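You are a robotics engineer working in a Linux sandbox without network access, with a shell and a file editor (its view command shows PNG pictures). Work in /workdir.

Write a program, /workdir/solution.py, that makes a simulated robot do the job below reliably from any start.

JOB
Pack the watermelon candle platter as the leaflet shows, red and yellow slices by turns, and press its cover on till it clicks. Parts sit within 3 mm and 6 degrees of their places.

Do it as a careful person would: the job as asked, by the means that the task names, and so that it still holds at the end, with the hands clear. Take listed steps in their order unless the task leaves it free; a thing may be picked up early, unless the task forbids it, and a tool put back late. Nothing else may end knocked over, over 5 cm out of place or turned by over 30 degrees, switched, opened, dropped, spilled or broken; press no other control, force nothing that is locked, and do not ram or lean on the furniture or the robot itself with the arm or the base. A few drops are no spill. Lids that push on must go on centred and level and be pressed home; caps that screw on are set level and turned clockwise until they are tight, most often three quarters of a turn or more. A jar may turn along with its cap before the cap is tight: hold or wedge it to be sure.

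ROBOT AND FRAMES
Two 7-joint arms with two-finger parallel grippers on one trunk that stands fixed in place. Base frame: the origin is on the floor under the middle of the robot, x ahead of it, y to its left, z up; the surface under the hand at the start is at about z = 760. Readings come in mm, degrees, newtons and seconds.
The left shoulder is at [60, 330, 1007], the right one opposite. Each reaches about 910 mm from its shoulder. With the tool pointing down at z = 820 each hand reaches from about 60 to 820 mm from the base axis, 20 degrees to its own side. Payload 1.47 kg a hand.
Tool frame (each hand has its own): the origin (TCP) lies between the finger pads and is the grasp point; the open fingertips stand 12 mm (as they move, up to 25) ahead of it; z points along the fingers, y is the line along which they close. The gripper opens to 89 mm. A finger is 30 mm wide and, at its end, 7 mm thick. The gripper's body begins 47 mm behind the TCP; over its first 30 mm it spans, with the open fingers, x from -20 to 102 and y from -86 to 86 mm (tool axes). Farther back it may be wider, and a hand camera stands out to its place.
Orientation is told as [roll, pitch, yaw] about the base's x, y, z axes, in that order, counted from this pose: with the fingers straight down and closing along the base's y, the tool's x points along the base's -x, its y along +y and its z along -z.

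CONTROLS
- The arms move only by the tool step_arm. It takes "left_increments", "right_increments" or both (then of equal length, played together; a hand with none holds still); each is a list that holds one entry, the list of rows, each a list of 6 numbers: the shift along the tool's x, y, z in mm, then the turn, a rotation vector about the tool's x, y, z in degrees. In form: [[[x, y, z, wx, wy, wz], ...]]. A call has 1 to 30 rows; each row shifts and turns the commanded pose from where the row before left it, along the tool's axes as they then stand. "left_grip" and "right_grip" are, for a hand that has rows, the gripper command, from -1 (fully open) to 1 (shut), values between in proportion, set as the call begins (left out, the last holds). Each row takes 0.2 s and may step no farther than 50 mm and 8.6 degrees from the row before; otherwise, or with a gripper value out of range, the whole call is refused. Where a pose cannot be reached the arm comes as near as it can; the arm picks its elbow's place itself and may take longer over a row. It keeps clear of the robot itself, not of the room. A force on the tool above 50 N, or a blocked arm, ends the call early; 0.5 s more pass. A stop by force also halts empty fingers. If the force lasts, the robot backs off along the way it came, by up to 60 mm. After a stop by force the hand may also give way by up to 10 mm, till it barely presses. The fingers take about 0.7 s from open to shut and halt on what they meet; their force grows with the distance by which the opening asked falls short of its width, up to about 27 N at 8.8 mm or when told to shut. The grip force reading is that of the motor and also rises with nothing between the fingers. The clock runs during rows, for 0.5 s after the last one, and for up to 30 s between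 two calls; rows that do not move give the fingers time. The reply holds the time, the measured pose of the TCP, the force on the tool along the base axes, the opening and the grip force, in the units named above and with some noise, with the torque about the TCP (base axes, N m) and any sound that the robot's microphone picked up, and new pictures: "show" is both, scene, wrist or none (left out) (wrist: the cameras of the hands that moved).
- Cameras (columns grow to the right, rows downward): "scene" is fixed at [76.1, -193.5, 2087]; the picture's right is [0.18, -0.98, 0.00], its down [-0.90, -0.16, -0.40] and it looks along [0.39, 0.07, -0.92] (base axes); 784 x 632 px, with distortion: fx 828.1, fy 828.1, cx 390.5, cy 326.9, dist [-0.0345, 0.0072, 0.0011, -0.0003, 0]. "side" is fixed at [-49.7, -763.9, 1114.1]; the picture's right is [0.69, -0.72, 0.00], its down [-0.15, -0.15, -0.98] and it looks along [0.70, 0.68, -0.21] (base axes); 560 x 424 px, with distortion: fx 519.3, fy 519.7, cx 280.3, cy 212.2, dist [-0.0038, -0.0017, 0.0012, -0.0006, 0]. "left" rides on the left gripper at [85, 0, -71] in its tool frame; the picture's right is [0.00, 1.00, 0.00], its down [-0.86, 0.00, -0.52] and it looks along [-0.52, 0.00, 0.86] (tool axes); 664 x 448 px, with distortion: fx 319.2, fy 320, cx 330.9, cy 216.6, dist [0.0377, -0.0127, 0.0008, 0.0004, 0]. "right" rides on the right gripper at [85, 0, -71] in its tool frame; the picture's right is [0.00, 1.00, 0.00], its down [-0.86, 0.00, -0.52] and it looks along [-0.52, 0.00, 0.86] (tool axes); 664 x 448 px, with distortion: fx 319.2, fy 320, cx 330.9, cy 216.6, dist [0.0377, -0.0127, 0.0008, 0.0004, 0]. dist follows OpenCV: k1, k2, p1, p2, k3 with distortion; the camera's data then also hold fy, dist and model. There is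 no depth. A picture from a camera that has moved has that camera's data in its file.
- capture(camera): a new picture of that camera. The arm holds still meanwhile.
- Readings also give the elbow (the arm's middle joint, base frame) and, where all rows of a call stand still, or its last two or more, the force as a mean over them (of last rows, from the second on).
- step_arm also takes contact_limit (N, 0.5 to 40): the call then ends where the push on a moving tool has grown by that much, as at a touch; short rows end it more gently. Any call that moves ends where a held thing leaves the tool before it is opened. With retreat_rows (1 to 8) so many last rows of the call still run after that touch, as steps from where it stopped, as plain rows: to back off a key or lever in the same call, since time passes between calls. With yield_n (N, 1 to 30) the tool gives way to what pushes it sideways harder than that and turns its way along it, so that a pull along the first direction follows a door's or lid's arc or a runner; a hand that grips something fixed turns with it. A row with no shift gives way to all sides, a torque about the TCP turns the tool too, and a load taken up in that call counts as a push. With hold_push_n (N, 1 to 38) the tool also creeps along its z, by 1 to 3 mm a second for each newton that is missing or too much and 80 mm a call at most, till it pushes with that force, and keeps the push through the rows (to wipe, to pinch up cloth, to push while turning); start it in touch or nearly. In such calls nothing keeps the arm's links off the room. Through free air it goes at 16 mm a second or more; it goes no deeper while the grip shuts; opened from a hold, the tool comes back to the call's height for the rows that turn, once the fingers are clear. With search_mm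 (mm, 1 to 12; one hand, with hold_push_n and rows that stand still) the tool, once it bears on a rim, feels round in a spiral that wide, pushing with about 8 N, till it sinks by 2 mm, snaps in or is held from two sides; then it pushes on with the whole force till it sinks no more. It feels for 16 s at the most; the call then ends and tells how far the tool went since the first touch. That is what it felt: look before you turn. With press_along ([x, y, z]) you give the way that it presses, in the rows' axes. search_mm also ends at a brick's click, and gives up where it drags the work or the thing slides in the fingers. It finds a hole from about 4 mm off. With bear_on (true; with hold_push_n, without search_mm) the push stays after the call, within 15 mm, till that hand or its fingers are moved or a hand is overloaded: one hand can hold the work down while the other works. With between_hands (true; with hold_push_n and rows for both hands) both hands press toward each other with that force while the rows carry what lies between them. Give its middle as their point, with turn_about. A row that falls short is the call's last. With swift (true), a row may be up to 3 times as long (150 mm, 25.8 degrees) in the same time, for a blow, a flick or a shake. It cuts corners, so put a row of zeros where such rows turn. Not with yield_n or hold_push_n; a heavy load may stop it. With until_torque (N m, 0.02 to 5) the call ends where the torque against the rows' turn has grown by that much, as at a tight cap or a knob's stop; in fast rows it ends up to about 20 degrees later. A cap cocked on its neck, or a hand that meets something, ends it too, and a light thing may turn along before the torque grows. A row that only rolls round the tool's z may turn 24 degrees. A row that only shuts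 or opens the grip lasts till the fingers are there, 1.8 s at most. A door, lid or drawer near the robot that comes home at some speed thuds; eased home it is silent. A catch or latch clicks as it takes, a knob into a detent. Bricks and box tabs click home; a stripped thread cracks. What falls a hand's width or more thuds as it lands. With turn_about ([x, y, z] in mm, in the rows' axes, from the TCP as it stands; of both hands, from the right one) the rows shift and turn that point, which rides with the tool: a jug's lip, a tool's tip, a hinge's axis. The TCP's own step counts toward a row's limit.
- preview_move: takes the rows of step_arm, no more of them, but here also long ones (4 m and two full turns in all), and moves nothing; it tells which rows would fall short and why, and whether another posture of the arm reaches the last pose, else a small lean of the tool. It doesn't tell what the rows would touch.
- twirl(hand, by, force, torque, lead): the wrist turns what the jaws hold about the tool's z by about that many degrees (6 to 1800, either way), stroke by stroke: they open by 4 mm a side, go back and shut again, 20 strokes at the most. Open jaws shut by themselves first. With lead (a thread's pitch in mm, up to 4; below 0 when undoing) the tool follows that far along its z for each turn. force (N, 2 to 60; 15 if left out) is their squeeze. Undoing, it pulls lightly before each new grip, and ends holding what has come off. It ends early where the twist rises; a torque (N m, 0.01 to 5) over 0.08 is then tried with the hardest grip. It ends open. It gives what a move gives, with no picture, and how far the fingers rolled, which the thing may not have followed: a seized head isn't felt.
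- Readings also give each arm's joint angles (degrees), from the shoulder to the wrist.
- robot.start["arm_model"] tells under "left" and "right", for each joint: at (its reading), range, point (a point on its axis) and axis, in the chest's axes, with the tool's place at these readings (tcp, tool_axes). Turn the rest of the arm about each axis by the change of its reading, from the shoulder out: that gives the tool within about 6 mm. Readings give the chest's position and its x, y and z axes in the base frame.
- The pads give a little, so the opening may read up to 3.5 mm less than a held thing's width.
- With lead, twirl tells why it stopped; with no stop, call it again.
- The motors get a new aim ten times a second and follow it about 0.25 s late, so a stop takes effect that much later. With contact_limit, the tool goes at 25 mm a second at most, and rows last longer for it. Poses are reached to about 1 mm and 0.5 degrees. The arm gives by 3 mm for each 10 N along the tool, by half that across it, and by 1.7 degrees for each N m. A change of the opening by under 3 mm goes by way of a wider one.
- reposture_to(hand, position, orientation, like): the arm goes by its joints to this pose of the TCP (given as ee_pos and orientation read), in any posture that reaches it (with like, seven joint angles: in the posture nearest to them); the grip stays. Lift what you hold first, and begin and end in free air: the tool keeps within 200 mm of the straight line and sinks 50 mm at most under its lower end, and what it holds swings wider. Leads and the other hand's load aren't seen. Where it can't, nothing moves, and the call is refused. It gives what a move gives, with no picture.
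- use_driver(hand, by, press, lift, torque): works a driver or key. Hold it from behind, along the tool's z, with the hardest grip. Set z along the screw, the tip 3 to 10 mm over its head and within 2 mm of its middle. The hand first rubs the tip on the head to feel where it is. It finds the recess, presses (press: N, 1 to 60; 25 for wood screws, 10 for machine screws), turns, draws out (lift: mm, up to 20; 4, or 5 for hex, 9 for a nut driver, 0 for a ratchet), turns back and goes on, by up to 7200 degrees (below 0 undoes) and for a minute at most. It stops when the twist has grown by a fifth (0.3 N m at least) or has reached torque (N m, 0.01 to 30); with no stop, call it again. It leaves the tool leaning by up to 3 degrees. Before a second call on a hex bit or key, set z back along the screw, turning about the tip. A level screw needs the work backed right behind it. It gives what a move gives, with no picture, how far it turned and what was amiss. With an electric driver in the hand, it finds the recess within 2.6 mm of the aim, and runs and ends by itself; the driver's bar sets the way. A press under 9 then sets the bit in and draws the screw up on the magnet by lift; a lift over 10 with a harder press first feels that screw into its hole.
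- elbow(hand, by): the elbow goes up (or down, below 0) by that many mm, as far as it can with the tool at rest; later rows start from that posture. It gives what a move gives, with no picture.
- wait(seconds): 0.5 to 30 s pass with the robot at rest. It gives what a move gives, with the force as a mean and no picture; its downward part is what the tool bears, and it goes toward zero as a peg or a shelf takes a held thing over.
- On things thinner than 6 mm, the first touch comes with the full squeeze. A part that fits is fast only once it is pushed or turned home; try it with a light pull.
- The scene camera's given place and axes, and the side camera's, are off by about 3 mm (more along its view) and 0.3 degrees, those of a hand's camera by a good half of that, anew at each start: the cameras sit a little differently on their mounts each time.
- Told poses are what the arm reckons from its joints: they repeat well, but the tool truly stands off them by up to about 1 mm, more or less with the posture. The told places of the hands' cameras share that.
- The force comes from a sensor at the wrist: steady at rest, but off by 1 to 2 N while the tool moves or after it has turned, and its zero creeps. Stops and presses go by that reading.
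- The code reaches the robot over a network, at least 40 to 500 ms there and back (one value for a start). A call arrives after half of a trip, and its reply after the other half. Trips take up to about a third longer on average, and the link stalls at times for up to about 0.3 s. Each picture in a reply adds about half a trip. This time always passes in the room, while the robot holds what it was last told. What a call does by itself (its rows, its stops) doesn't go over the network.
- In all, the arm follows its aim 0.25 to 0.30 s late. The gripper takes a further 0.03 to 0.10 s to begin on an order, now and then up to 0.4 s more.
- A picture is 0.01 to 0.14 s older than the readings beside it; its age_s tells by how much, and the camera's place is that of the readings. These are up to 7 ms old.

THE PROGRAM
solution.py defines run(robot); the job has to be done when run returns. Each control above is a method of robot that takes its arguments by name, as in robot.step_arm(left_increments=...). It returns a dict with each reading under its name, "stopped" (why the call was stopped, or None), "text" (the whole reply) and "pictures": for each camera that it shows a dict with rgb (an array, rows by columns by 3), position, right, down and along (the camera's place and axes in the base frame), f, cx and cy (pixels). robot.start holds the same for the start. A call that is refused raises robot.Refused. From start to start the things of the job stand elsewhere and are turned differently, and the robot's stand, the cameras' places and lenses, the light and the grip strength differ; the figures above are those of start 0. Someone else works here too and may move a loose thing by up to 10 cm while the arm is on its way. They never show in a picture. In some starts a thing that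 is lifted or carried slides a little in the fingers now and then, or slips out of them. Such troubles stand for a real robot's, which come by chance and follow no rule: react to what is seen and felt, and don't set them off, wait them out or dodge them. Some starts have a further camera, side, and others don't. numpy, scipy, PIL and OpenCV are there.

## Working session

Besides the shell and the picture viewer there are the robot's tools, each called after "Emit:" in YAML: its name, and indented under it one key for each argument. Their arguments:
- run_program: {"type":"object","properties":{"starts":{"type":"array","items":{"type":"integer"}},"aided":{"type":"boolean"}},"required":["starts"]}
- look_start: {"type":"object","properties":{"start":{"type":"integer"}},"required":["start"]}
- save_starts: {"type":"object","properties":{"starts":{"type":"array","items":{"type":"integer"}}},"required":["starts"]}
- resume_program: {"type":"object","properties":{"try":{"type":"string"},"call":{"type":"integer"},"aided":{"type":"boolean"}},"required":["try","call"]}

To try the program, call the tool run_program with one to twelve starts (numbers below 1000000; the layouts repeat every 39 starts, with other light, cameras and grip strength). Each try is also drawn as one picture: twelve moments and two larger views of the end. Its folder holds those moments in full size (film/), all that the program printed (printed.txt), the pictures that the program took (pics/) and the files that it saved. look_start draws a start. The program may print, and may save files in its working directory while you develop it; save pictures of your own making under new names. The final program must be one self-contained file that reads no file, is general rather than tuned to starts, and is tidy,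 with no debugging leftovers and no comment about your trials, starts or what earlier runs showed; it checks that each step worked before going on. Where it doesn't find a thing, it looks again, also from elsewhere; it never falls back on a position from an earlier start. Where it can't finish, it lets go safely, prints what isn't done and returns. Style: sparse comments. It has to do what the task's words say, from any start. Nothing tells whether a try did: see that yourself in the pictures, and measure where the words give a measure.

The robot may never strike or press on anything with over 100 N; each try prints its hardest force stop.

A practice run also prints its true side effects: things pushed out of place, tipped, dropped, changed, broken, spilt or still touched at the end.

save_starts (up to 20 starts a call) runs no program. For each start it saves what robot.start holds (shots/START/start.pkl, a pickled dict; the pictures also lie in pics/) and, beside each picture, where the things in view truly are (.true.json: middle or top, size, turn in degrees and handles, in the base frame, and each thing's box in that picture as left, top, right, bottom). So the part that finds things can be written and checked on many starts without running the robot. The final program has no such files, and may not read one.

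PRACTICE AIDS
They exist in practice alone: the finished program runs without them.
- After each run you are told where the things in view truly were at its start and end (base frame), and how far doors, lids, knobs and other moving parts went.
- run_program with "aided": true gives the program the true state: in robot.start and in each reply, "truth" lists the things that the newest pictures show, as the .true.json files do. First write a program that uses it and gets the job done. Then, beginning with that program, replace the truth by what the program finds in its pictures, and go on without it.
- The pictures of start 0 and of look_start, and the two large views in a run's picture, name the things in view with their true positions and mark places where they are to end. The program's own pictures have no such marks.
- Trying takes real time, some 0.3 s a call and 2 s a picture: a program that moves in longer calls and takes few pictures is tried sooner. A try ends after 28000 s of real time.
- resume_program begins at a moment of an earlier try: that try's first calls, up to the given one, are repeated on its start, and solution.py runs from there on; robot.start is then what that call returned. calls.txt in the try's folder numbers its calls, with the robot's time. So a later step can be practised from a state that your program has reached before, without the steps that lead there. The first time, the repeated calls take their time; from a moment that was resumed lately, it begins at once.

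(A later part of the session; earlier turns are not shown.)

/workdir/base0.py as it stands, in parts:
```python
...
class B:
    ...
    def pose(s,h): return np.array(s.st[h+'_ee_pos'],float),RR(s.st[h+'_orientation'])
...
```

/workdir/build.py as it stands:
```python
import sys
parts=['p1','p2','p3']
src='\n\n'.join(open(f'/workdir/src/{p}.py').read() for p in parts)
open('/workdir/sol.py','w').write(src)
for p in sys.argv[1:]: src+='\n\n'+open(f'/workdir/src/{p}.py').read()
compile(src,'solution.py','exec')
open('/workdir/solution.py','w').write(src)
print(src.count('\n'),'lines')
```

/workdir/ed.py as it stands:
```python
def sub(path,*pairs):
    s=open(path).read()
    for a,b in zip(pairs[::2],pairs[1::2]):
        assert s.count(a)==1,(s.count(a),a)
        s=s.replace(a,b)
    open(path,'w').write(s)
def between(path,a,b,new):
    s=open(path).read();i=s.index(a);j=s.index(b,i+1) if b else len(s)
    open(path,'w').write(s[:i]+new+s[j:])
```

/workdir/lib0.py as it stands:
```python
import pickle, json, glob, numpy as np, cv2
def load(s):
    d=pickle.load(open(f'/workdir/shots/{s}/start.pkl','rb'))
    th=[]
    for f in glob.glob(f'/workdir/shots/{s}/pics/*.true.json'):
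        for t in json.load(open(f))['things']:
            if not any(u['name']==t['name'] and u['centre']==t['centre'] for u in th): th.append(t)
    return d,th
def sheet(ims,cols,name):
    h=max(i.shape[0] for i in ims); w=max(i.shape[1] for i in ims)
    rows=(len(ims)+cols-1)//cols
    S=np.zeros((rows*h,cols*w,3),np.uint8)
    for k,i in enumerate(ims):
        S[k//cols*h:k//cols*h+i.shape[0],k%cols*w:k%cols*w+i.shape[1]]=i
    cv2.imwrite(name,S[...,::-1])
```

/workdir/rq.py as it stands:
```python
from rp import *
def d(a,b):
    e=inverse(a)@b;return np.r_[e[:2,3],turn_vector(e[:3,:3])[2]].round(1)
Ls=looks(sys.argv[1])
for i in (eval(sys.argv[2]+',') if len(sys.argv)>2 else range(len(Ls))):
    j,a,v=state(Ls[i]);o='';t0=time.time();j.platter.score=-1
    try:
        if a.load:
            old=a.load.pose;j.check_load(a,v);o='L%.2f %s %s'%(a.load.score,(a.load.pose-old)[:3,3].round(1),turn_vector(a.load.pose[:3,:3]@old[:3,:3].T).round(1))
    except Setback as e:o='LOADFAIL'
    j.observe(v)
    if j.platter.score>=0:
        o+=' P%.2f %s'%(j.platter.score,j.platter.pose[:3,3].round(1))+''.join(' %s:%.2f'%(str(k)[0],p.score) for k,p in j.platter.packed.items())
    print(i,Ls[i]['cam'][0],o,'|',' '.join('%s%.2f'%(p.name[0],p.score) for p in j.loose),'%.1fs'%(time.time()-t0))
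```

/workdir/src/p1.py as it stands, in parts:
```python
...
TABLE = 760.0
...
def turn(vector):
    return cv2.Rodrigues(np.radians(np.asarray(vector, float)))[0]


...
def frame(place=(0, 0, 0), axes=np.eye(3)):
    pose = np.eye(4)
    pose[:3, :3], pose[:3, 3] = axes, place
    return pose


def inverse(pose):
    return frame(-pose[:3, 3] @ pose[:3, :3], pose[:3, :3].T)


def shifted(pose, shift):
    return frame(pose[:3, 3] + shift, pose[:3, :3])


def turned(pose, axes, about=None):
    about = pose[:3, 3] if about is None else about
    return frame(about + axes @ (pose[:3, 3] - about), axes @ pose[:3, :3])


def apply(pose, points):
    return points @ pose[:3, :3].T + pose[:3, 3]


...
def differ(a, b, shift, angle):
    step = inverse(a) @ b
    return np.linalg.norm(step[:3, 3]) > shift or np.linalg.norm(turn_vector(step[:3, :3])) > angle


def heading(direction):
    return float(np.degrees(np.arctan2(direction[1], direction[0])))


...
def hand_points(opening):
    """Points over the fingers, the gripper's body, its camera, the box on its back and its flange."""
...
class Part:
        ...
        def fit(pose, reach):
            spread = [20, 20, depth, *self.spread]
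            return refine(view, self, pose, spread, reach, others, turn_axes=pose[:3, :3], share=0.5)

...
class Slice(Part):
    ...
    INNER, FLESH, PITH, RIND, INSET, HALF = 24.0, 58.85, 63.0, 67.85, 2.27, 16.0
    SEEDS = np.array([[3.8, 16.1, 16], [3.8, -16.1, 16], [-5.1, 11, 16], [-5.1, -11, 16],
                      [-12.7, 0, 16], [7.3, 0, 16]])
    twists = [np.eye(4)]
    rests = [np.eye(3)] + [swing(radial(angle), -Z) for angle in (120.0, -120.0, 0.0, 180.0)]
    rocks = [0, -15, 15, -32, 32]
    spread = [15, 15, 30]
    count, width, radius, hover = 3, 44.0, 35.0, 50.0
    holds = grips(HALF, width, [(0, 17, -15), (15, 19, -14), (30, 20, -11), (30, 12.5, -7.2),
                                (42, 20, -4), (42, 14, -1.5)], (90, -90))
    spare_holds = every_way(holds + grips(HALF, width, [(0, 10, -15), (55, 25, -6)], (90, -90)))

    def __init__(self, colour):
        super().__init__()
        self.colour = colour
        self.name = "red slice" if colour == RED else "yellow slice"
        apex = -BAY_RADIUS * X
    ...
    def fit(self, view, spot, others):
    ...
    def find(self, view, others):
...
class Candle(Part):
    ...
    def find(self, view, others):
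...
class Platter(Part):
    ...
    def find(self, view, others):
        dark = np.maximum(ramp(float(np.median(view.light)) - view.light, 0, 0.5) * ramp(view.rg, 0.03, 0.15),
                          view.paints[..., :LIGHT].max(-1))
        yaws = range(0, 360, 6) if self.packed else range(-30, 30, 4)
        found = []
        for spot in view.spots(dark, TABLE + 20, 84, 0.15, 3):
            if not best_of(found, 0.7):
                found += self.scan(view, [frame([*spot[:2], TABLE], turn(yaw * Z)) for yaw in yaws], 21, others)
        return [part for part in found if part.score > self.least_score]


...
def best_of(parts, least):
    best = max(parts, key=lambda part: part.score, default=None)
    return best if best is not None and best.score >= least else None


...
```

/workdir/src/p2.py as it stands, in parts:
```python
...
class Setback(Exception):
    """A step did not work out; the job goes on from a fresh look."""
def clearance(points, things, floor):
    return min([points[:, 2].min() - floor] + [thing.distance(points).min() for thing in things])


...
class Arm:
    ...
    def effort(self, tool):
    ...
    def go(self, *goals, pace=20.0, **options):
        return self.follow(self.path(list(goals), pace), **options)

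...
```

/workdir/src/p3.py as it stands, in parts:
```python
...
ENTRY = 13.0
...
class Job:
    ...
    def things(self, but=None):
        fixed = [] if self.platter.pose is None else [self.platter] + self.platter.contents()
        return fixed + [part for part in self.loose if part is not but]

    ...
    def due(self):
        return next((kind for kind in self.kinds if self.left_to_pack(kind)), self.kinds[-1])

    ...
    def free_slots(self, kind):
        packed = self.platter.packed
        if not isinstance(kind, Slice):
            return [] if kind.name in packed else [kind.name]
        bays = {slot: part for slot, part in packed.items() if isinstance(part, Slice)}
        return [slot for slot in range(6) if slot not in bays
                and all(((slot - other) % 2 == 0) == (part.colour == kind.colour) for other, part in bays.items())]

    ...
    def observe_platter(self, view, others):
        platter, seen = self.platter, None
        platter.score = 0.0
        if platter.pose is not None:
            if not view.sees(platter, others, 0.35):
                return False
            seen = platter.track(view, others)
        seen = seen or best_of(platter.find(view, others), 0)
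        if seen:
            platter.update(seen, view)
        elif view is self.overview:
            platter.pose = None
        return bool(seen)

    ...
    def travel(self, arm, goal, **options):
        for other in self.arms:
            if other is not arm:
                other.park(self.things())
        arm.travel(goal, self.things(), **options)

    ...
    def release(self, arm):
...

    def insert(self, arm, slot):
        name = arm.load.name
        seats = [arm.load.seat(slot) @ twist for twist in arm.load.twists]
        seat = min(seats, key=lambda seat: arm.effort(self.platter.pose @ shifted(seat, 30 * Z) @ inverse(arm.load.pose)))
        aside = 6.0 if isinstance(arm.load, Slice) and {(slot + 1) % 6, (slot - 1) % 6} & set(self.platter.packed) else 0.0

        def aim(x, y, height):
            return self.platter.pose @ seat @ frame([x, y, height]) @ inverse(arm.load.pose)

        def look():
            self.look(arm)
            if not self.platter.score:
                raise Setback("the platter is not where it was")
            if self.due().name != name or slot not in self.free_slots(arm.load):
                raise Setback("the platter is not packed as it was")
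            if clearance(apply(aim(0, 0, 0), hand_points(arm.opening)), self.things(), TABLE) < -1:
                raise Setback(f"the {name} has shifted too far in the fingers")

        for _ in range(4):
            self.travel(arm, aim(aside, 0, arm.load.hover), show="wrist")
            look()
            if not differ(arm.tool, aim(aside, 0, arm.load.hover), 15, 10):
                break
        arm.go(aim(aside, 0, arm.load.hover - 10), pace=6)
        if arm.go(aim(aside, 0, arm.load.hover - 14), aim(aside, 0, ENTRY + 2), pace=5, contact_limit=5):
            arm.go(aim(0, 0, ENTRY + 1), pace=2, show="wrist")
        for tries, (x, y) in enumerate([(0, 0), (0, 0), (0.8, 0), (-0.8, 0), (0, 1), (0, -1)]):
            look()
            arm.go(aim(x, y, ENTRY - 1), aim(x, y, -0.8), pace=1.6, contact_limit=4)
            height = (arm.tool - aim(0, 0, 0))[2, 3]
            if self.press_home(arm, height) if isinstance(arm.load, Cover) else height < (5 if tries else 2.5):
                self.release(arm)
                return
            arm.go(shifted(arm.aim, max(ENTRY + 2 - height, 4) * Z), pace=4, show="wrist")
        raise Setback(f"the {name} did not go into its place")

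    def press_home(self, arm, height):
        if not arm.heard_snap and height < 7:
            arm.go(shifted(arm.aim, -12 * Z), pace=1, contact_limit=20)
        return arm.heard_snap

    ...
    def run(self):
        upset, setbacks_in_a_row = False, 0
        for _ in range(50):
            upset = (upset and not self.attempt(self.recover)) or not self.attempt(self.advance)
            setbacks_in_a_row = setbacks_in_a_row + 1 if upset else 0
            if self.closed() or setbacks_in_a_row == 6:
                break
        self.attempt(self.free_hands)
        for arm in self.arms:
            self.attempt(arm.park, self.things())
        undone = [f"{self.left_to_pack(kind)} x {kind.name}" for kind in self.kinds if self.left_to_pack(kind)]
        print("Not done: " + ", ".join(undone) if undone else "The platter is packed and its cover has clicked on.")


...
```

```bash
cd /workdir && export OMP_NUM_THREADS=1 OPENBLAS_NUM_THREADS=1 && cat > e1.py <<'E'
from ed import *
sub('src/p1.py',
'''        return [part for part in found if part.score > self.least_score]
''','''        best = best_of(found, self.least_score + 0.03)
        if best and self.pose is not None:
            # Of the six turns that look alike, the one nearest to the last is the likeliest.
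            yaw = 60 * round((heading(self.pose[:3, 0]) - heading(best.pose[:3, 0])) / 60)
            best = best_of([self.fit(view, turned(best.pose, turn(yaw * Z)), others)], best.score - 0.08) or best
        return best
''',
'[(0, 17, -15), (15, 19, -14)','[(0, 18, -15), (15, 19, -14)')
sub('src/p3.py','seen or best_of(platter.find(view, others), 0)','seen or platter.find(view, others)')
between('src/p3.py','    def insert(self','    def press_home','''    def insert(self, arm, slot):
        name, hover = arm.load.name, arm.load.hover
        seat = min((arm.load.seat(slot) @ twist for twist in arm.load.twists),
                   key=lambda seat: arm.effort(self.platter.pose @ shifted(seat, 30 * Z) @ inverse(arm.load.pose)))
        # Between two others a slice goes down a little far out, where the gap is wider.
        hemmed_in = isinstance(arm.load, Slice) and {(slot + 1) % 6, (slot - 1) % 6} & set(self.platter.packed)
        out = 6.0 if hemmed_in else 0.0

        def aim(x, y, height):
            return self.platter.pose @ seat @ frame([x, y, height]) @ inverse(arm.load.pose)

        def room(y):
            return clearance(apply(aim(0, y, 0), hand_points(arm.opening)), self.things(), TABLE)

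        def look():
            """Checks that the part can still go in, and gives the sidestep that leaves the fingers most room."""
            self.look(arm)
            if not self.platter.score:
                raise Setback("the platter is not where it was")
            if self.due().name != name or slot not in self.free_slots(arm.load):
                raise Setback("the platter is not packed as it was")
            side = max(np.linspace(-2, 2, 17), key=lambda y: min(room(y), 1) - abs(y) / 5)
            if room(np.clip(side, -0.7, 0.7)) < -1:
                raise Setback(f"the {name} has shifted too far in the fingers")
            return side

        for _ in range(4):
            self.travel(arm, aim(out, 0, hover), show="wrist")
            side = look()
            if not differ(arm.tool, aim(out, 0, hover), 15, 10):
                break
        arm.go(aim(out, 0, hover - 10), pace=6)
        if arm.go(aim(out, 0, hover - 14), aim(out, side, ENTRY + 1.5), pace=5, contact_limit=5):
            arm.go(aim(0, side, ENTRY), pace=2, show="wrist")
        for tries, (x, y) in enumerate([(0, 0), (0, 0), (0.8, 0), (-0.8, 0), (0, 1.3), (0, -1.3)]):
            side = y + look()
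            low = np.clip(side, -0.7, 0.7)
            arm.go(aim(x, side, ENTRY - 1), aim(x, low, 6), aim(x, low, -0.8), pace=1.8, contact_limit=4)
            height = (arm.tool - aim(0, 0, 0))[2, 3]
            if self.press_home(arm, height) if isinstance(arm.load, Cover) else height < (5 if tries else 2.5):
                self.release(arm)
                return
            arm.go(shifted(arm.aim, max(ENTRY + 2 - height, 4) * Z), pace=4, show="wrist")
        raise Setback(f"the {name} did not go into its place")

''')
sub('src/p3.py','''            arm.go(aim(x, side, ENTRY - 1), aim(x, low, 6), aim(x, low, -0.8), pace=1.8, contact_limit=4)
            height = (arm.tool - aim(0, 0, 0))[2, 3]
            if self.press_home(arm, height) if isinstance(arm.load, Cover) else height < (5 if tries else 2.5):
''','''            arm.go(aim(x, side, height() - 0.5), aim(x, side, ENTRY - 2), aim(x, low, 6), aim(x, low, -0.8),
                   pace=1.8, contact_limit=4)
            if self.press_home(arm, height()) if isinstance(arm.load, Cover) else height() < (5 if tries else 2.5):
''','max(ENTRY + 2 - height, 4)','max(ENTRY + 2 - height(), 4)',
'''        def aim(x, y, height):
            return self.platter.pose @ seat @ frame([x, y, height]) @ inverse(arm.load.pose)
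''','''        def aim(x, y, z):
            return self.platter.pose @ seat @ frame([x, y, z]) @ inverse(arm.load.pose)

        def height():
            return (arm.tool - aim(0, 0, 0))[2, 3]
''','setbacks_in_a_row == 6','setbacks_in_a_row == 8','for _ in range(50):','for _ in range(60):')
E
python3 e1.py && python3 build.py dev && python3 tp.py '[0,4,30]' && python3 rq.py 12_44 26,27,28,30; cat > ck.py <<'E'
import sys,glob,re
E
ls runs/012_start44; cat runs/012_start44/printed.txt
```

```text
1571 lines
0  rR0:1.2 rR0:1.2 rL15:2.3 yR0:1.1 yL0:1.5 yL30:3.5 wR0:1.0 cR0:1.1 0.9s
4  rL0:2.2 rL30:4.0 rL30:3.9 yL30:3.9 yL30:4.1 yR30:4.5 wR0:1.1 cR0:1.5 1.6s
30  rL0:2.1 rL30:4.2 rL30:4.0 yR30:3.9 yL30:4.8 yL30:3.9 wR0:1.5 cR0:1.9 1.5s
26 l  P0.85 [552.9  91.4 758.4] 4:0.96 2:0.98 0:0.96 3:0.95 5:0.93 | y0.95 w0.69 c1.00 0.5s
27 l  P0.00 [552.9  91.4 758.4] 4:0.96 2:0.98 0:0.96 3:0.95 5:0.93 | y0.91 w0.69 c1.00 3.2s
28 l  P0.56 [548.9  98.9 760.4] 4:0.96 2:0.98 0:0.96 3:0.95 5:0.93 | y0.87 w0.69 c1.00 0.2s
30 l  P0.00 [548.9  98.9 760.4] 4:0.96 2:0.98 0:0.96 3:0.95 5:0.93 | w0.69 c0.93 y0.90 3.2s
calls.txt
film
film.png
log.txt
looks.pkl
pics
printed.txt
solution.py
Setback: the yellow slice did not go into its place
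The platter is packed and its cover has clicked on.
```

Emit:
run_program:
  starts: [132,135,136,137,139,142,143,144,145,146,148,150]

```text
start 132: the program ran to its end; ended at 300 s after 161 calls; force stops 0; side effects: none; picture: runs/013_start132/film.png
truly, at the start (base frame, mm): round gift platter middle [557.0, -34.0, 772.0], turned -99.0 degrees; round white candle middle [434.0, -225.0, 796.0], turned 177.0 degrees; red slice candle middle [420.0, 244.0, 785.0], turned 96.0 degrees; yellow slice candle middle [419.0, 122.0, 785.0], turned 86.0 degrees; red slice candle middle [627.0, 148.0, 785.0], turned -161.0 degrees; yellow slice candle middle [554.0, 363.0, 776.0], turned -82.0 degrees; red slice candle middle [517.0, 205.0, 785.0], turned 155.0 degrees; yellow slice candle middle [609.0, 261.0, 785.0], turned -128.0 degrees; clear platter cover middle [546.0, -260.0, 813.0], turned -88.0 degrees; slice candle board middle [514.0, 219.0, 764.0], turned -76.0 degrees; platter cover board middle [506.0, -262.0, 764.0], turned -88.0 degrees
truly, at the end (base frame, mm): round gift platter middle [557.0, -35.0, 772.0], turned -99.0 degrees; round white candle middle [557.0, -34.0, 801.0], turned -67.0 degrees; red slice candle middle [600.0, -18.0, 790.0], turned 20.0 degrees; yellow slice candle middle [564.0, 12.0, 790.0], turned 81.0 degrees; red slice candle middle [550.0, -81.0, 790.0], turned -99.0 degrees; yellow slice candle middle [594.0, -64.0, 790.0], turned -38.0 degrees; red slice candle middle [521.0, -5.0, 790.0], turned 140.0 degrees; yellow slice candle middle [514.0, -52.0, 790.0], turned -159.0 degrees; clear platter cover middle [557.0, -35.0, 819.0], turned -66.0 degrees; kitchen scale tare button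 middle [364.0, 725.0, 779.0], slid to -0.0 (shut 0.0, open 2.0); kitchen scale middle [450.0, 780.0, 769.0], turned -90.0 degrees; candle snuffer middle [457.0, -820.0, 775.0], turned 174.0 degrees; platter cover board middle [506.0, -262.0, 764.0], turned -88.0 degrees; slice candle board middle [514.0, 219.0, 764.0], turned -76.0 degrees
truly, parts that move: kitchen scale tare button slides from 0 (shut) to 2 (open) mm: -0 at the start, -0 to -0 on the way, -0 at the end
Setback: the white candle has shifted too far in the fingers
The platter is packed and its cover has clicked on.

start 135: the program ran to its end; ended at 245 s after 142 calls; force stops 0; side effects: none; picture: runs/013_start135/film.png
truly, at the start (base frame, mm): round gift platter middle [598.0, -9.0, 772.0], turned -87.0 degrees; round white candle middle [450.0, -222.0, 796.0], turned -13.0 degrees; red slice candle middle [456.0, 276.0, 785.0], turned 0.0 degrees; yellow slice candle middle [423.0, 70.0, 776.0], turned 19.0 degrees; red slice candle middle [628.0, 164.0, 785.0], turned 147.0 degrees; yellow slice candle middle [539.0, 290.0, 785.0], turned 91.0 degrees; red slice candle middle [531.0, 197.0, 785.0], turned -83.0 degrees; yellow slice candle middle [674.0, 241.0, 783.0], turned 105.0 degrees; clear platter cover middle [576.0, -232.0, 813.0], turned -168.0 degrees; slice candle board middle [535.0, 244.0, 764.0], turned -95.0 degrees; platter cover board middle [549.0, -269.0, 764.0], turned -83.0 degrees
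truly, at the end (base frame, mm): round gift platter middle [598.0, -9.0, 772.0], turned -87.0 degrees; round white candle middle [598.0, -10.0, 801.0], turned 20.0 degrees; red slice candle middle [640.0, -31.0, 790.0], turned -27.0 degrees; yellow slice candle middle [600.0, -56.0, 790.0], turned -89.0 degrees; red slice candle middle [597.0, 37.0, 790.0], turned 93.0 degrees; yellow slice candle middle [557.0, 12.0, 790.0], turned 152.0 degrees; red slice candle middle [559.0, -34.0, 790.0], turned -147.0 degrees; yellow slice candle middle [637.0, 16.0, 790.0], turned 31.0 degrees; clear platter cover middle [598.0, -9.0, 819.0], turned -137.0 degrees; kitchen scale tare button middle [414.0, 725.0, 779.0], slid to -0.0 (shut 0.0, open 2.0); sponge middle [475.0, -680.0, 776.0]; kitchen scale middle [500.0, 780.0, 769.0], turned -90.0 degrees; candle snuffer middle [507.0, -820.0, 775.0], turned 174.0 degrees; platter cover board middle [549.0, -269.0, 764.0], turned -83.0 degrees; slice candle board middle [535.0, 244.0, 764.0], turned -95.0 degrees
truly, parts that move: kitchen scale tare button slides from 0 (shut) to 2 (open) mm: -0 at the start, -0 to -0 on the way, -0 at the end
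The platter is packed and its cover has clicked on.

start 136: the program ran to its end; ended at 258 s after 144 calls; force stops 0; side effects: none; picture: runs/013_start136/film.png
truly, at the start (base frame, mm): round gift platter middle [506.0, -93.0, 772.0], turned 0.0 degrees; round white candle middle [394.0, -248.0, 796.0], turned 60.0 degrees; red slice candle middle [395.0, 171.0, 785.0], turned -73.0 degrees; yellow slice candle middle [436.0, 73.0, 785.0], turned -54.0 degrees; red slice candle middle [613.0, 108.0, 785.0], turned -164.0 degrees; yellow slice candle middle [515.0, 325.0, 776.0], turned 175.0 degrees; red slice candle middle [525.0, 174.0, 785.0], turned -3.0 degrees; yellow slice candle middle [598.0, 266.0, 785.0], turned 48.0 degrees; clear platter cover middle [553.0, -334.0, 813.0], turned -94.0 degrees; slice candle board middle [516.0, 180.0, 764.0], turned -81.0 degrees; platter cover board middle [513.0, -331.0, 764.0], turned -94.0 degrees; craft stick middle [670.0, 385.0, 761.0], turned -92.0 degrees; craft stick middle [683.0, 374.0, 761.0], turned -92.0 degrees; craft stick middle [712.0, 369.0, 761.0], turned -88.0 degrees; craft stick middle [697.0, 391.0, 761.0], turned -90.0 degrees; platter leaflet middle [829.0, -247.0, 893.0], turned -89.0 degrees
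truly, at the end (base frame, mm): round gift platter middle [506.0, -93.0, 772.0], turned 0.0 degrees; round white candle middle [505.0, -93.0, 801.0], turned 92.0 degrees; red slice candle middle [529.0, -133.0, 790.0], turned -60.0 degrees; yellow slice candle middle [483.0, -133.0, 790.0], turned -120.0 degrees; red slice candle middle [460.0, -92.0, 790.0], turned 180.0 degrees; yellow slice candle middle [483.0, -52.0, 790.0], turned 120.0 degrees; red slice candle middle [530.0, -53.0, 790.0], turned 60.0 degrees; yellow slice candle middle [553.0, -93.0, 790.0], turned -1.0 degrees; clear platter cover middle [506.0, -93.0, 819.0], turned -65.0 degrees; kitchen scale tare button middle [364.0, 675.0, 779.0], slid to -0.0 (shut 0.0, open 2.0); sponge middle [425.0, -730.0, 776.0]; kitchen scale middle [450.0, 730.0, 769.0], turned -90.0 degrees; platter cover board middle [513.0, -331.0, 764.0], turned -94.0 degrees
truly, parts that move: kitchen scale tare button slides from 0 (shut) to 2 (open) mm: -0 at the start, -0 to -0 on the way, -0 at the end
The platter is packed and its cover has clicked on.

start 137: the program ran to its end; ended at 288 s after 146 calls; force stops 0; side effects: none; picture: runs/013_start137/film.png
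truly, at the start (base frame, mm): round gift platter middle [564.0, -65.0, 772.0], turned -83.0 degrees; round white candle middle [386.0, -264.0, 787.0], turned -170.0 degrees; red slice candle middle [409.0, 244.0, 783.0], turned 130.0 degrees; yellow slice candle middle [433.0, 92.0, 785.0], turned 58.0 degrees; red slice candle middle [640.0, 88.0, 785.0], turned 150.0 degrees; yellow slice candle middle [539.0, 322.0, 776.0], turned -30.0 degrees; red slice candle middle [551.0, 176.0, 785.0], turned 165.0 degrees; yellow slice candle middle [676.0, 279.0, 783.0], turned 89.0 degrees; clear platter cover middle [596.0, -315.0, 813.0], turned 159.0 degrees; slice candle board middle [551.0, 167.0, 764.0], turned -88.0 degrees; platter cover board middle [573.0, -319.0, 764.0], turned -102.0 degrees
truly, at the end (base frame, mm): round gift platter middle [564.0, -64.0, 772.0], turned -83.0 degrees; round white candle middle [564.0, -65.0, 801.0], turned -133.0 degrees; red slice candle middle [521.0, -46.0, 790.0], turned 157.0 degrees; yellow slice candle middle [607.0, -82.0, 790.0], turned -23.0 degrees; red slice candle middle [601.0, -36.0, 790.0], turned 36.0 degrees; yellow slice candle middle [528.0, -93.0, 790.0], turned -143.0 degrees; red slice candle middle [570.0, -111.0, 790.0], turned -83.0 degrees; yellow slice candle middle [559.0, -19.0, 790.0], turned 97.0 degrees; clear platter cover middle [564.0, -64.0, 819.0], turned -164.0 degrees; kitchen scale tare button middle [414.0, 675.0, 779.0], slid to -0.0 (shut 0.0, open 2.0); sponge middle [475.0, -730.0, 776.0]; kitchen scale middle [500.0, 730.0, 769.0], turned -90.0 degrees; platter cover board middle [573.0, -319.0, 764.0], turned -102.0 degrees
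truly, parts that move: kitchen scale tare button slides from 0 (shut) to 2 (open) mm: -0 at the start, -0 to -0 on the way, -0 at the end
The platter is packed and its cover has clicked on.

start 139: the program ran to its end; ended at 373 s after 197 calls; force stops 0; side effects: none; picture: runs/013_start139/film.png
truly, at the start (base frame, mm): round gift platter middle [536.0, -99.0, 772.0], turned 19.0 degrees; round white candle middle [381.0, -402.0, 796.0], turned 13.0 degrees; red slice candle middle [382.0, 155.0, 785.0], turned -81.0 degrees; yellow slice candle middle [377.0, 71.0, 783.0], turned -180.0 degrees; red slice candle middle [598.0, 111.0, 785.0], turned 39.0 degrees; yellow slice candle middle [468.0, 186.0, 785.0], turned -152.0 degrees; red slice candle middle [483.0, 102.0, 785.0], turned -88.0 degrees; yellow slice candle middle [624.0, 217.0, 785.0], turned 84.0 degrees; clear platter cover middle [561.0, -357.0, 813.0], turned 90.0 degrees; platter cover board middle [495.0, -340.0, 764.0], turned -90.0 degrees; slice candle board middle [504.0, 156.0, 764.0], turned -82.0 degrees; platter leaflet middle [855.0, -241.0, 893.0], turned -85.0 degrees; spoon rest middle [675.0, -520.0, 774.0], turned -6.0 degrees; craft stick middle [670.0, 385.0, 761.0], turned -92.0 degrees
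truly, at the end (base frame, mm): round gift platter middle [536.0, -99.0, 772.0], turned 19.0 degrees; round white candle middle [536.0, -99.0, 801.0], turned 83.0 degrees; red slice candle middle [491.0, -114.0, 790.0], turned -161.0 degrees; yellow slice candle middle [501.0, -69.0, 790.0], turned 139.0 degrees; red slice candle middle [545.0, -53.0, 790.0], turned 78.0 degrees; yellow slice candle middle [527.0, -144.0, 790.0], turned -101.0 degrees; red slice candle middle [571.0, -129.0, 790.0], turned -40.0 degrees; yellow slice candle middle [580.0, -84.0, 790.0], turned 19.0 degrees; clear platter cover middle [536.0, -99.0, 819.0], turned 108.0 degrees; sponge middle [425.0, -730.0, 776.0]; kitchen scale middle [450.0, 730.0, 769.0], turned -90.0 degrees; platter cover board middle [495.0, -340.0, 764.0], turned -90.0 degrees
truly, parts that move: left hot plate heat dial turns from 210 (shut) to 0 (open) degrees: 210 at the start, 210 to 210 on the way, 210 at the end
Setback: the yellow slice slipped out of the fingers
Setback: the yellow slice has shifted too far in the fingers
Setback: the white candle has shifted too far in the fingers
The platter is packed and its cover has clicked on.

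start 142: the program ran to its end; ended at 249 s after 141 calls; force stops 0; side effects: none; picture: runs/013_start142/film.png
truly, at the start (base frame, mm): round gift platter middle [634.0, -19.0, 772.0], turned -85.0 degrees; round white candle middle [489.0, -181.0, 796.0], turned -83.0 degrees; red slice candle middle [485.0, 313.0, 783.0], turned 49.0 degrees; yellow slice candle middle [481.0, 116.0, 785.0], turned -106.0 degrees; red slice candle middle [703.0, 157.0, 785.0], turned -156.0 degrees; yellow slice candle middle [577.0, 250.0, 785.0], turned 96.0 degrees; red slice candle middle [608.0, 139.0, 785.0], turned 126.0 degrees; yellow slice candle middle [714.0, 304.0, 783.0], turned 140.0 degrees; clear platter cover middle [652.0, -243.0, 813.0], turned -92.0 degrees; platter cover board middle [612.0, -242.0, 764.0], turned -92.0 degrees; slice candle board middle [577.0, 203.0, 764.0], turned -90.0 degrees
truly, at the end (base frame, mm): round gift platter middle [634.0, -19.0, 772.0], turned -85.0 degrees; round white candle middle [634.0, -20.0, 801.0], turned -78.0 degrees; red slice candle middle [673.0, 7.0, 790.0], turned 34.0 degrees; yellow slice candle middle [676.0, -39.0, 790.0], turned -26.0 degrees; red slice candle middle [637.0, -65.0, 790.0], turned -85.0 degrees; yellow slice candle middle [596.0, -46.0, 790.0], turned -146.0 degrees; red slice candle middle [593.0, 2.0, 790.0], turned 154.0 degrees; yellow slice candle middle [631.0, 28.0, 790.0], turned 94.0 degrees; clear platter cover middle [634.0, -19.0, 819.0], turned -57.0 degrees; kitchen scale tare button middle [464.0, 725.0, 779.0], slid to -0.0 (shut 0.0, open 2.0); kitchen scale middle [550.0, 780.0, 769.0], turned -90.0 degrees
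truly, parts that move: kitchen scale tare button slides from 0 (shut) to 2 (open) mm: -0 at the start, -0 to -0 on the way, -0 at the end
The platter is packed and its cover has clicked on.

start 143: the program ran to its end; ended at 275 s after 141 calls; force stops 0; side effects: none; picture: runs/013_start143/film.png
truly, at the start (base frame, mm): round gift platter middle [496.0, 11.0, 772.0], turned 93.0 degrees; round white candle middle [369.0, -218.0, 796.0], turned -2.0 degrees; red slice candle middle [406.0, 355.0, 785.0], turned -91.0 degrees; yellow slice candle middle [375.0, 213.0, 785.0], turned -162.0 degrees; red slice candle middle [587.0, 165.0, 783.0], turned 95.0 degrees; yellow slice candle middle [498.0, 320.0, 785.0], turned 97.0 degrees; red slice candle middle [498.0, 164.0, 783.0], turned -156.0 degrees; yellow slice candle middle [614.0, 374.0, 785.0], turned 0.0 degrees; clear platter cover middle [539.0, -241.0, 813.0], turned -9.0 degrees; slice candle board middle [499.0, 273.0, 764.0], turned -89.0 degrees; platter cover board middle [473.0, -226.0, 764.0], turned -98.0 degrees; craft stick middle [670.0, 485.0, 761.0], turned -92.0 degrees; craft stick middle [682.0, 474.0, 761.0], turned -91.0 degrees; platter leaflet middle [808.0, -135.0, 893.0], turned -89.0 degrees; craft stick middle [697.0, 491.0, 761.0], turned -90.0 degrees; craft stick middle [712.0, 469.0, 761.0], turned -88.0 degrees
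truly, at the end (base frame, mm): round gift platter middle [496.0, 11.0, 772.0], turned 92.0 degrees; round white candle middle [495.0, 11.0, 801.0], turned 2.0 degrees; red slice candle middle [455.0, 33.0, 790.0], turned 152.0 degrees; yellow slice candle middle [457.0, -14.0, 790.0], turned -148.0 degrees; red slice candle middle [535.0, 35.0, 790.0], turned 33.0 degrees; yellow slice candle middle [537.0, -10.0, 790.0], turned -28.0 degrees; red slice candle middle [498.0, -36.0, 790.0], turned -88.0 degrees; yellow slice candle middle [494.0, 57.0, 790.0], turned 92.0 degrees; clear platter cover middle [496.0, 11.0, 819.0], turned 22.0 degrees; sponge middle [425.0, -630.0, 776.0]; slice candle board middle [499.0, 273.0, 764.0], turned -89.0 degrees; platter cover board middle [473.0, -226.0, 764.0], turned -98.0 degrees; kitchen scale middle [450.0, 830.0, 769.0], turned -90.0 degrees; craft stick middle [670.0, 485.0, 761.0], turned -92.0 degrees
The platter is packed and its cover has clicked on.

start 144: the program ran to its end; ended at 394 s after 183 calls; force stops 0; side effects: none; picture: runs/013_start144/film.png
truly, at the start (base frame, mm): round gift platter middle [642.0, 42.0, 772.0], turned 7.0 degrees; round white candle middle [458.0, -199.0, 796.0], turned -68.0 degrees; red slice candle middle [527.0, 350.0, 785.0], turned 174.0 degrees; yellow slice candle middle [500.0, 232.0, 785.0], turned 169.0 degrees; red slice candle middle [721.0, 225.0, 785.0], turned 45.0 degrees; yellow slice candle middle [600.0, 323.0, 785.0], turned 97.0 degrees; red slice candle middle [602.0, 229.0, 785.0], turned -77.0 degrees; yellow slice candle middle [727.0, 341.0, 785.0], turned 163.0 degrees; clear platter cover middle [622.0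, -238.0, 813.0], turned -88.0 degrees; slice candle board middle [601.0, 276.0, 764.0], turned -89.0 degrees; platter cover board middle [582.0, -240.0, 764.0], turned -88.0 degrees
truly, at the end (base frame, mm): round gift platter middle [642.0, 42.0, 772.0], turned 7.0 degrees; round white candle middle [641.0, 41.0, 801.0], turned -31.0 degrees; red slice candle middle [614.0, 79.0, 790.0], turned 127.0 degrees; yellow slice candle middle [597.0, 35.0, 790.0], turned -172.0 degrees; red slice candle middle [689.0, 47.0, 790.0], turned 7.0 degrees; yellow slice candle middle [670.0, 5.0, 790.0], turned -53.0 degrees; red slice candle middle [623.0, -1.0, 790.0], turned -112.0 degrees; yellow slice candle middle [660.0, 84.0, 790.0], turned 67.0 degrees; clear platter cover middle [642.0, 42.0, 819.0], turned -47.0 degrees; sponge middle [525.0, -630.0, 776.0]; kitchen scale tare button middle [464.0, 775.0, 779.0], slid to -0.0 (shut 0.0, open 2.0); candle snuffer middle [558.0, -770.0, 775.0], turned 174.0 degrees
truly, parts that move: kitchen scale tare button slides from 0 (shut) to 2 (open) mm: -0 at the start, -0 to -0 on the way, -0 at the end
Setback: the red slice slipped out of the fingers
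Setback: the platter is not packed as it was
The platter is packed and its cover has clicked on.

start 145: the program ran to its end; ended at 292 s after 141 calls; force stops 0; side effects: none; picture: runs/013_start145/film.png
truly, at the start (base frame, mm): round gift platter middle [595.0, -135.0, 772.0], turned -90.0 degrees; round white candle middle [413.0, -340.0, 796.0], turned 118.0 degrees; red slice candle middle [408.0, 194.0, 783.0], turned -133.0 degrees; yellow slice candle middle [459.0, 39.0, 785.0], turned 37.0 degrees; red slice candle middle [687.0, 53.0, 782.0], turned 135.0 degrees; yellow slice candle middle [513.0, 188.0, 785.0], turned -34.0 degrees; red slice candle middle [590.0, 8.0, 776.0], turned -122.0 degrees; yellow slice candle middle [683.0, 215.0, 783.0], turned -2.0 degrees; clear platter cover middle [593.0, -359.0, 813.0], turned -46.0 degrees; platter cover board middle [537.0, -394.0, 764.0], turned -91.0 degrees; slice candle board middle [545.0, 137.0, 764.0], turned -91.0 degrees; platter leaflet middle [877.0, -282.0, 893.0], turned -87.0 degrees; spoon rest middle [725.0, -570.0, 774.0], turned -6.0 degrees; craft stick middle [720.0, 335.0, 761.0], turned -92.0 degrees; craft stick middle [732.0, 324.0, 761.0], turned -91.0 degrees; craft stick middle [747.0, 341.0, 761.0], turned -90.0 degrees
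truly, at the end (base frame, mm): round gift platter middle [595.0, -135.0, 772.0], turned -90.0 degrees; round white candle middle [594.0, -136.0, 801.0], turned 148.0 degrees; red slice candle middle [555.0, -111.0, 790.0], turned 150.0 degrees; yellow slice candle middle [555.0, -157.0, 790.0], turned -150.0 degrees; red slice candle middle [636.0, -111.0, 790.0], turned 30.0 degrees; yellow slice candle middle [635.0, -157.0, 790.0], turned -29.0 degrees; red slice candle middle [596.0, -181.0, 790.0], turned -90.0 degrees; yellow slice candle middle [595.0, -88.0, 790.0], turned 90.0 degrees; clear platter cover middle [595.0, -135.0, 819.0], turned -15.0 degrees; kitchen scale middle [500.0, 680.0, 769.0], turned -90.0 degrees; platter cover board middle [537.0, -394.0, 764.0], turned -91.0 degrees; sponge middle [475.0, -780.0, 776.0]
The platter is packed and its cover has clicked on.

start 146: the program ran to its end; ended at 270 s after 141 calls; force stops 0; side effects: none; picture: runs/013_start146/film.png
truly, at the start (base frame, mm): round gift platter middle [661.0, 17.0, 772.0], turned 60.0 degrees; round white candle middle [501.0, -282.0, 796.0], turned 136.0 degrees; red slice candle middle [496.0, 319.0, 785.0], turned 10.0 degrees; yellow slice candle middle [437.0, 216.0, 776.0], turned 4.0 degrees; red slice candle middle [703.0, 211.0, 785.0], turned 23.0 degrees; yellow slice candle middle [606.0, 306.0, 785.0], turned 92.0 degrees; red slice candle middle [563.0, 225.0, 785.0], turned -159.0 degrees; yellow slice candle middle [695.0, 322.0, 785.0], turned 5.0 degrees; clear platter cover middle [635.0, -240.0, 813.0], turned -90.0 degrees; slice candle board middle [603.0, 259.0, 764.0], turned -94.0 degrees; platter cover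 board middle [595.0, -240.0, 764.0], turned -90.0 degrees
truly, at the end (base frame, mm): round gift platter middle [661.0, 17.0, 772.0], turned 60.0 degrees; round white candle middle [660.0, 17.0, 801.0], turned 164.0 degrees; red slice candle middle [638.0, 58.0, 790.0], turned 120.0 degrees; yellow slice candle middle [684.0, -23.0, 790.0], turned -60.0 degrees; red slice candle middle [708.0, 17.0, 790.0], turned 0.0 degrees; yellow slice candle middle [614.0, 18.0, 790.0], turned 179.0 degrees; red slice candle middle [638.0, -24.0, 790.0], turned -120.0 degrees; yellow slice candle middle [685.0, 57.0, 790.0], turned 59.0 degrees; clear platter cover middle [661.0, 17.0, 819.0], turned -61.0 degrees; sponge middle [525.0, -630.0, 776.0]; kitchen scale tare button middle [464.0, 775.0, 779.0], slid to -0.0 (shut 0.0, open 2.0)
truly, parts that move: kitchen scale tare button slides from 0 (shut) to 2 (open) mm: -0 at the start, -0 to -0 on the way, -0 at the end
The platter is packed and its cover has clicked on.

start 148: the program ran to its end; ended at 271 s after 143 calls; force stops 0; side effects: none; picture: runs/013_start148/film.png
truly, at the start (base frame, mm): round gift platter middle [558.0, -40.0, 772.0], turned 95.0 degrees; round white candle middle [431.0, -258.0, 796.0], turned 96.0 degrees; red slice candle middle [409.0, 300.0, 784.0], turned -147.0 degrees; yellow slice candle middle [400.0, 178.0, 782.0], turned 154.0 degrees; red slice candle middle [657.0, 139.0, 785.0], turned 12.0 degrees; yellow slice candle middle [545.0, 267.0, 785.0], turned 96.0 degrees; red slice candle middle [533.0, 97.0, 781.0], turned 105.0 degrees; yellow slice candle middle [649.0, 286.0, 785.0], turned 38.0 degrees; clear platter cover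 middle [549.0, -257.0, 813.0], turned -180.0 degrees; slice candle board middle [545.0, 220.0, 764.0], turned -90.0 degrees; platter cover board middle [530.0, -254.0, 764.0], turned -93.0 degrees; craft stick middle [720.0, 435.0, 761.0], turned -92.0 degrees; craft stick middle [733.0, 424.0, 761.0], turned -92.0 degrees
truly, at the end (base frame, mm): round gift platter middle [557.0, -40.0, 772.0], turned 95.0 degrees; round white candle middle [558.0, -41.0, 801.0], turned 130.0 degrees; red slice candle middle [596.0, -13.0, 790.0], turned 35.0 degrees; yellow slice candle middle [519.0, -66.0, 790.0], turned -145.0 degrees; red slice candle middle [561.0, -86.0, 790.0], turned -83.0 degrees; yellow slice candle middle [600.0, -60.0, 790.0], turned -26.0 degrees; red slice candle middle [515.0, -21.0, 790.0], turned 156.0 degrees; yellow slice candle middle [554.0, 6.0, 790.0], turned 94.0 degrees; clear platter cover middle [557.0, -40.0, 819.0], turned -146.0 degrees; sponge middle [475.0, -680.0, 776.0]; kitchen scale middle [500.0, 780.0, 769.0], turned -90.0 degrees; platter cover board middle [530.0, -254.0, 764.0], turned -93.0 degrees; candle snuffer middle [507.0, -820.0, 775.0], turned 174.0 degrees
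truly, parts that move: kitchen scale tare button slides from 0 (shut) to 2 (open) mm: -0 at the start, -0 to -0 on the way, -0 at the end
The platter is packed and its cover has clicked on.

start 150: the program ran to its end; ended at 342 s after 163 calls; force stops 0; side effects: none; picture: runs/013_start150/film.png
truly, at the start (base frame, mm): round gift platter middle [602.0, -99.0, 772.0], turned -93.0 degrees; round white candle middle [391.0, -193.0, 787.0], turned -105.0 degrees; red slice candle middle [417.0, 215.0, 785.0], turned -85.0 degrees; yellow slice candle middle [444.0, 43.0, 780.0], turned 56.0 degrees; red slice candle middle [685.0, 117.0, 783.0], turned 74.0 degrees; yellow slice candle middle [562.0, 264.0, 785.0], turned 155.0 degrees; red slice candle middle [565.0, 46.0, 780.0], turned 7.0 degrees; yellow slice candle middle [647.0, 258.0, 785.0], turned -9.0 degrees; clear platter cover middle [610.0, -297.0, 813.0], turned 170.0 degrees; slice candle board middle [545.0, 170.0, 764.0], turned -90.0 degrees; platter cover board middle [545.0, -340.0, 764.0], turned -90.0 degrees; craft stick middle [720.0, 385.0, 761.0], turned -92.0 degrees; craft stick middle [733.0, 374.0, 761.0], turned -92.0 degrees
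truly, at the end (base frame, mm): round gift platter middle [602.0, -99.0, 772.0], turned -93.0 degrees; round white candle middle [602.0, -99.0, 801.0], turned -108.0 degrees; red slice candle middle [563.0, -74.0, 790.0], turned 148.0 degrees; yellow slice candle middle [642.0, -124.0, 790.0], turned -32.0 degrees; red slice candle middle [644.0, -77.0, 790.0], turned 26.0 degrees; yellow slice candle middle [604.0, -53.0, 790.0], turned 87.0 degrees; red slice candle middle [601.0, -145.0, 790.0], turned -93.0 degrees; yellow slice candle middle [562.0, -120.0, 790.0], turned -152.0 degrees; clear platter cover middle [602.0, -99.0, 819.0], turned -162.0 degrees; kitchen scale tare button middle [414.0, 675.0, 779.0], slid to -0.0 (shut 0.0, open 2.0); sponge middle [475.0, -730.0, 776.0]; kitchen scale middle [500.0, 730.0, 769.0], turned -90.0 degrees; platter cover board middle [545.0, -340.0, 764.0], turned -90.0 degrees
truly, parts that move: kitchen scale tare button slides from 0 (shut) to 2 (open) mm: -0 at the start, -0 to -0 on the way, -0 at the end
Setback: the yellow slice has shifted too far in the fingers
The platter is packed and its cover has clicked on.
```

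```bash
cd /workdir; ./sm 13
```

```text
== 013_start132 END calls 161 looks 49 cpu 23 real 388
 S rL0>0 t rL0>4 rL0>4 {L9 [3.7, 0.2, 1.1] [0.1, -0.6, 0.1] 0.91} rL0>2 yL0>1 t yL0>3 t t yL0>5 wL0>w {L36 [-1.1, 0.1, -2.5] [-0.1, 26.5, 0.2] 0.88} [#117 L36 the white candle has shifted too far in the fingers] t S wR0>w cR0>c <snap> t
== 013_start135 END calls 142 looks 42 cpu 21 real 339
 S rL0>0 rL0>2 t rL0>4 t yL0>3 t yL0>1(t16) t yR0>5 t wR0>w S cR0>c <snap>
== 013_start136 END calls 144 looks 42 cpu 21 real 351
 S rL0>1 rL0>3 t rR0>5 yR0>4 yL0>2 yL0>0 wR0>w {L33 [-0.6, -0.2, 6.2] [0.2, 1.5, -0.0] 1.00} {L34 [1.2, 0.0, -1.9] [-0.0, 10.0, 0.0] 0.83} t {L35 [-0.6, 0.1, 1.2] [0.1, -10.3, -0.0] 0.97} t cR0>c <snap> t
== 013_start137 END calls 146 looks 43 cpu 23 real 362
 S rL0>5 rL0>5 t rL0>1 rR0>3(t13) t yR0>0 t yL0>4 yL0>2(t22) t wR0>w cR0>c <snap> t
== 013_start139 END calls 197 looks 56 cpu 33 real 479
 S rL0>3 t rL0>1 t S rR0>5 t yL0>4 [#65 L18 the yellow slice slipped out of the fingers] S yL0>4 {L22 [4.6, 0.2, 1.7] [-0.0, -1.9, 0.3] 0.90} [#80 L22 the yellow slice has shifted too far in the fingers] t S yR0>4 t yR0>2(t22) t yL0>0 t wR0>w {L43 [-2.2, -0.5, -2.2] [0.0, 29.5, -0.0] 0.83} [#153 L43 the white candle has shifted too far in the fingers] t S wR0>w t cR0>c <snap> t
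== 013_start142 END calls 141 looks 42 cpu 24 real 327
 S rL0>1(t11) rL0>3 rL0>5 yL0>4 yL30>2(t25) t t yR0>0 wR0>w {L35 [-0.6, -0.0, 0.5] [-0.1, 2.8, 0.0] 0.91} cR0>c <snap>
== 013_start143 END calls 141 looks 43 cpu 24 real 352
 S rL0>3 t rL0>5(t13) t rL0>1(t19) yL0>4 t yL0>0 yL0>2 t S wR0>w cR0>c <snap> t
== 013_start144 END calls 183 looks 53 cpu 27 real 468
 S rL0>2 t rL0>4 [#30 L7 the red slice slipped out of the fingers] S rL0>4(t13) rL0>4 rL15>0(t9) rL0>0 {L18 [-0.5, -0.1, 1.4] [-0.1, -3.1, -0.4] 0.99} yL0>3 t yL0>5 [#100 L29 the platter is not packed as it was] t S rR30>4(t18) yL0>1 t yL0>5 t wL0>w t cR0>c {L50 [0.4, -0.3, 2.8] [-0.2, -0.5, -0.0] 0.91} <snap>
== 013_start145 END calls 141 looks 41 cpu 24 real 381
 S rR0>5 t rR30>1(t16) t rR0>3(t12) yR0>4 t yR0>0 yL42>2(t17) t wR0>w t cR0>c <snap> t
== 013_start146 END calls 141 looks 42 cpu 20 real 348
 S rL0>4 rL0>4 rL0>2 rL15>0 t yL0>3 yL0>1 yR0>5 wR0>w cR0>c <snap>
== 013_start148 END calls 143 looks 41 cpu 20 real 345
 S rL0>5 rR0>3(t11) t rR15>1(t18) yR0>4(t13) t yL0>0 t yL0>2 t wR0>w t cR0>c <snap> t
== 013_start150 END calls 163 looks 48 cpu 25 real 407
 S rL0>3(t20) rL0>3 {L4 [4.4, 0.1, 1.5] [-0.1, 0.2, 0.2] 0.97} rL15>1(t12) rR0>5(t13) t yR0>0(t12) {L20 [5.1, -0.0, 1.2] [-0.0, -1.2, 0.1] 0.75} [#69 L20 the yellow slice has shifted too far in the fingers] t S yL0>2 yL0>4 t yR0>0 wR0>w cR0>c <snap> t
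```

```bash
cd /workdir && export OMP_NUM_THREADS=1 OPENBLAS_NUM_THREADS=1 && ./lg 13_144 84 101 200 'truth|loose' | sed 's/stopped in row.*/STOP/'; python3 rp.py 13_144 8,9,10,25,28,29 1
```

```text
  #84 step l n5 [596.0, 35.6, 823.9] [0.4, -0.3, 97.5] F [0.0, 0.3, -0.4] w 43.9 q [-20.  56. -42.] t 171.7 
LOAD yellow slice shift [0. 0. 0.] turn [-0.   0.  -0.1] s0.99
LOOK 24 (#84) 0.2s pla [642.4  41.7 759.9] y7.7 t0.2 s0.82
   packed 2 [0.1 0.8 0.  0.  0.  0.1] s0.99 | 4 [ 0.   0.2  0.   0.  -0.   0.3] s0.93 | 0 [ 0.1 -0.5  0.  -0.   0.  -0.4] s0.99
  #85 step l n9 [596.9, 35.8, 811.4] [0.4, -0.3, 97.5] F [-0.1, -0.2, 0.4] w 43.9 q [-20.  55. -42.] t 175.3 ["STOP
RELEASE
  #86 step l n1 [596.9, 35.8, 811.4] [0.4, -0.3, 97.5] F [-0.2, -0.3, 0.0] w 52.0 q [-20.  55. -42.] t 176.7 
  #87 step l n4 [596.4, 35.0, 841.6] [0.4, -0.3, 97.5] F [-0.1, -0.4, -0.5] w 52.0 q [-19.  58. -42.] t 178.4 
  #88 step l n4 [597.5, 35.5, 878.4] [0.5, -0.4, 97.5] F [0.4, -0.3, -0.3] w 88.8 q [-18.  63. -43.] t 180.2 
LOOK 25 (#88) 0.4s pla [642.4  41.6 759.9] y7.4 t0.1 s0.84
   packed 2 [ 0.3 -0.1 -0.   0.   0.   0. ] s0.96 | 4 [-0.   0.6  0.   0.   0.   0.4] s0.91 | 0 [ 0.2 -0.4  0.  -0.   0.  -0.1] s0.97 | 3 [-0.5  0.3  0.  -0.   0.   0.3] s0.97
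PLAN yel [600.5 324.2 783.6] y97.1 t0.0 s1.00 left lean 0 open 58.0 slot 5 cost 1.6
  #90 step l n16 [599.5, 324.6, 866.2] [-0.1, -0.4, -172.8] F [0.8, -0.3, -1.1] w 88.8 q [-3. 52. 10.] t 185.4 
LOOK 26 (#90) 0.1s pla [642.4  41.6 759.9] y7.4 t0.1 s0.00
   packed 2 [ 0.3 -0.1 -0.   0.   0.   0. ] s0.96 | 4 [-0.   0.6  0.   0.   0.   0.4] s0.91 | 0 [ 0.2 -0.4  0.  -0.   0.  -0.1] s0.97 | 3 [-0.5  0.3  0.  -0.   0.   0.3] s0.97
  #91 step l n6 [599.7, 323.7, 835.5] [-0.3, -0.1, -172.3] F [0.9, 0.1, -1.1] w 58.0 q [-4. 47. 11.] t 187.9 
LOOK 27 (#91) 0.0s pla [642.4  41.6 759.9] y7.4 t0.1 s0.00
   packed 2 [ 0.3 -0.1 -0.   0.   0.   0. ] s0.96 | 4 [-0.   0.6  0.   0.   0.   0.4] s0.91 | 0 [ 0.2 -0.4  0.  -0.   0.  -0.1] s0.97 | 3 [-0.5  0.3  0.  -0.   0.   0.3] s0.97
  #92 step l n6 [599.6, 323.2, 810.3] [0.0, -0.1, -172.4] F [0.1, -0.5, -0.1] w 58.0 q [-4. 44. 11.] t 190.3 
  #93 step l n2 [600.4, 323.5, 806.7] [0.2, 0.0, -172.4] F [0.1, 0.1, 0.3] w 58.0 q [-4. 43. 11.] t 191.7 
  #94 step l n1 [600.5, 323.6, 807.1] [0.2, 0.0, -172.4] F [0.0, -0.1, 0.4] w 43.9 q [-4. 43. 11.] t 193.2 
  #95 step l n4 [600.3, 323.9, 829.4] [0.2, 0.0, -172.4] F [0.3, -0.1, -0.9] w 43.9 q [-4. 46. 11.] t 195.0 
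INSERT
  #97 step l n24 [673.2, -0.2, 861.9] [0.2, -0.1, 37.5] F [-1.9, -1.0, 2.0] w 43.9 q [ -27.   77. -104.] t 201.2 
LOAD yellow slice shift [-0.3 -0.1 -0.2] turn [ 0.2  0.1 -0.3] s0.98
LOOK 28 (#97) 0.3s pla [641.7  41.3 759.8] y7.5 t0.1 s0.86
   packed 2 [ 0.3 -0.1 -0.   0.   0.  -0.1] s0.96 | 4 [-0.1  0.6  0.   0.  -0.   0.2] s0.91 | 0 [ 0.2 -0.4  0.  -0.   0.  -0.1] s0.97 | 3 [-0.5  0.2  0.  -0.   0.   0.3] s0.98
  #98 step l n2 [672.7, -0.4, 851.6] [0.3, -0.1, 37.0] F [-2.2, -1.0, 2.0] w 43.9 q [ -28.   76. -104.] t 203.4 
  #99 step l n6 [673.6, 0.1, 828.8] [0.4, 0.0, 37.5] F [-0.3, 0.1, 3.5] w 43.9 q [ -28.   73. -104.] t 205.5 
  #100 step l n6 [671.8, 3.6, 828.8] [0.1, -0.2, 37.6] F [3.8, -2.2, 6.9] w 43.9 q [ -28.   72. -103.] t 207.7 
LOAD yellow slice shift [ 0.1  0.  -0.1] turn [-0.1  0.   0. ] s0.97
LOOK 29 (#100) 0.4s pla [641.7  41.5 759.8] y7.5 t0.1 s0.72
   packed 2 [ 0.3 -0.2 -0.   0.   0.  -0.1] s0.98 | 0 [ 0.2 -0.4  0.  -0.   0.  -0.1] s0.97 | 3 [-0.5  0.1  0.  -0.   0.   0.3] s0.99
SETBACK the platter is not packed as it was
FREE_HANDS
SET_DOWN
```

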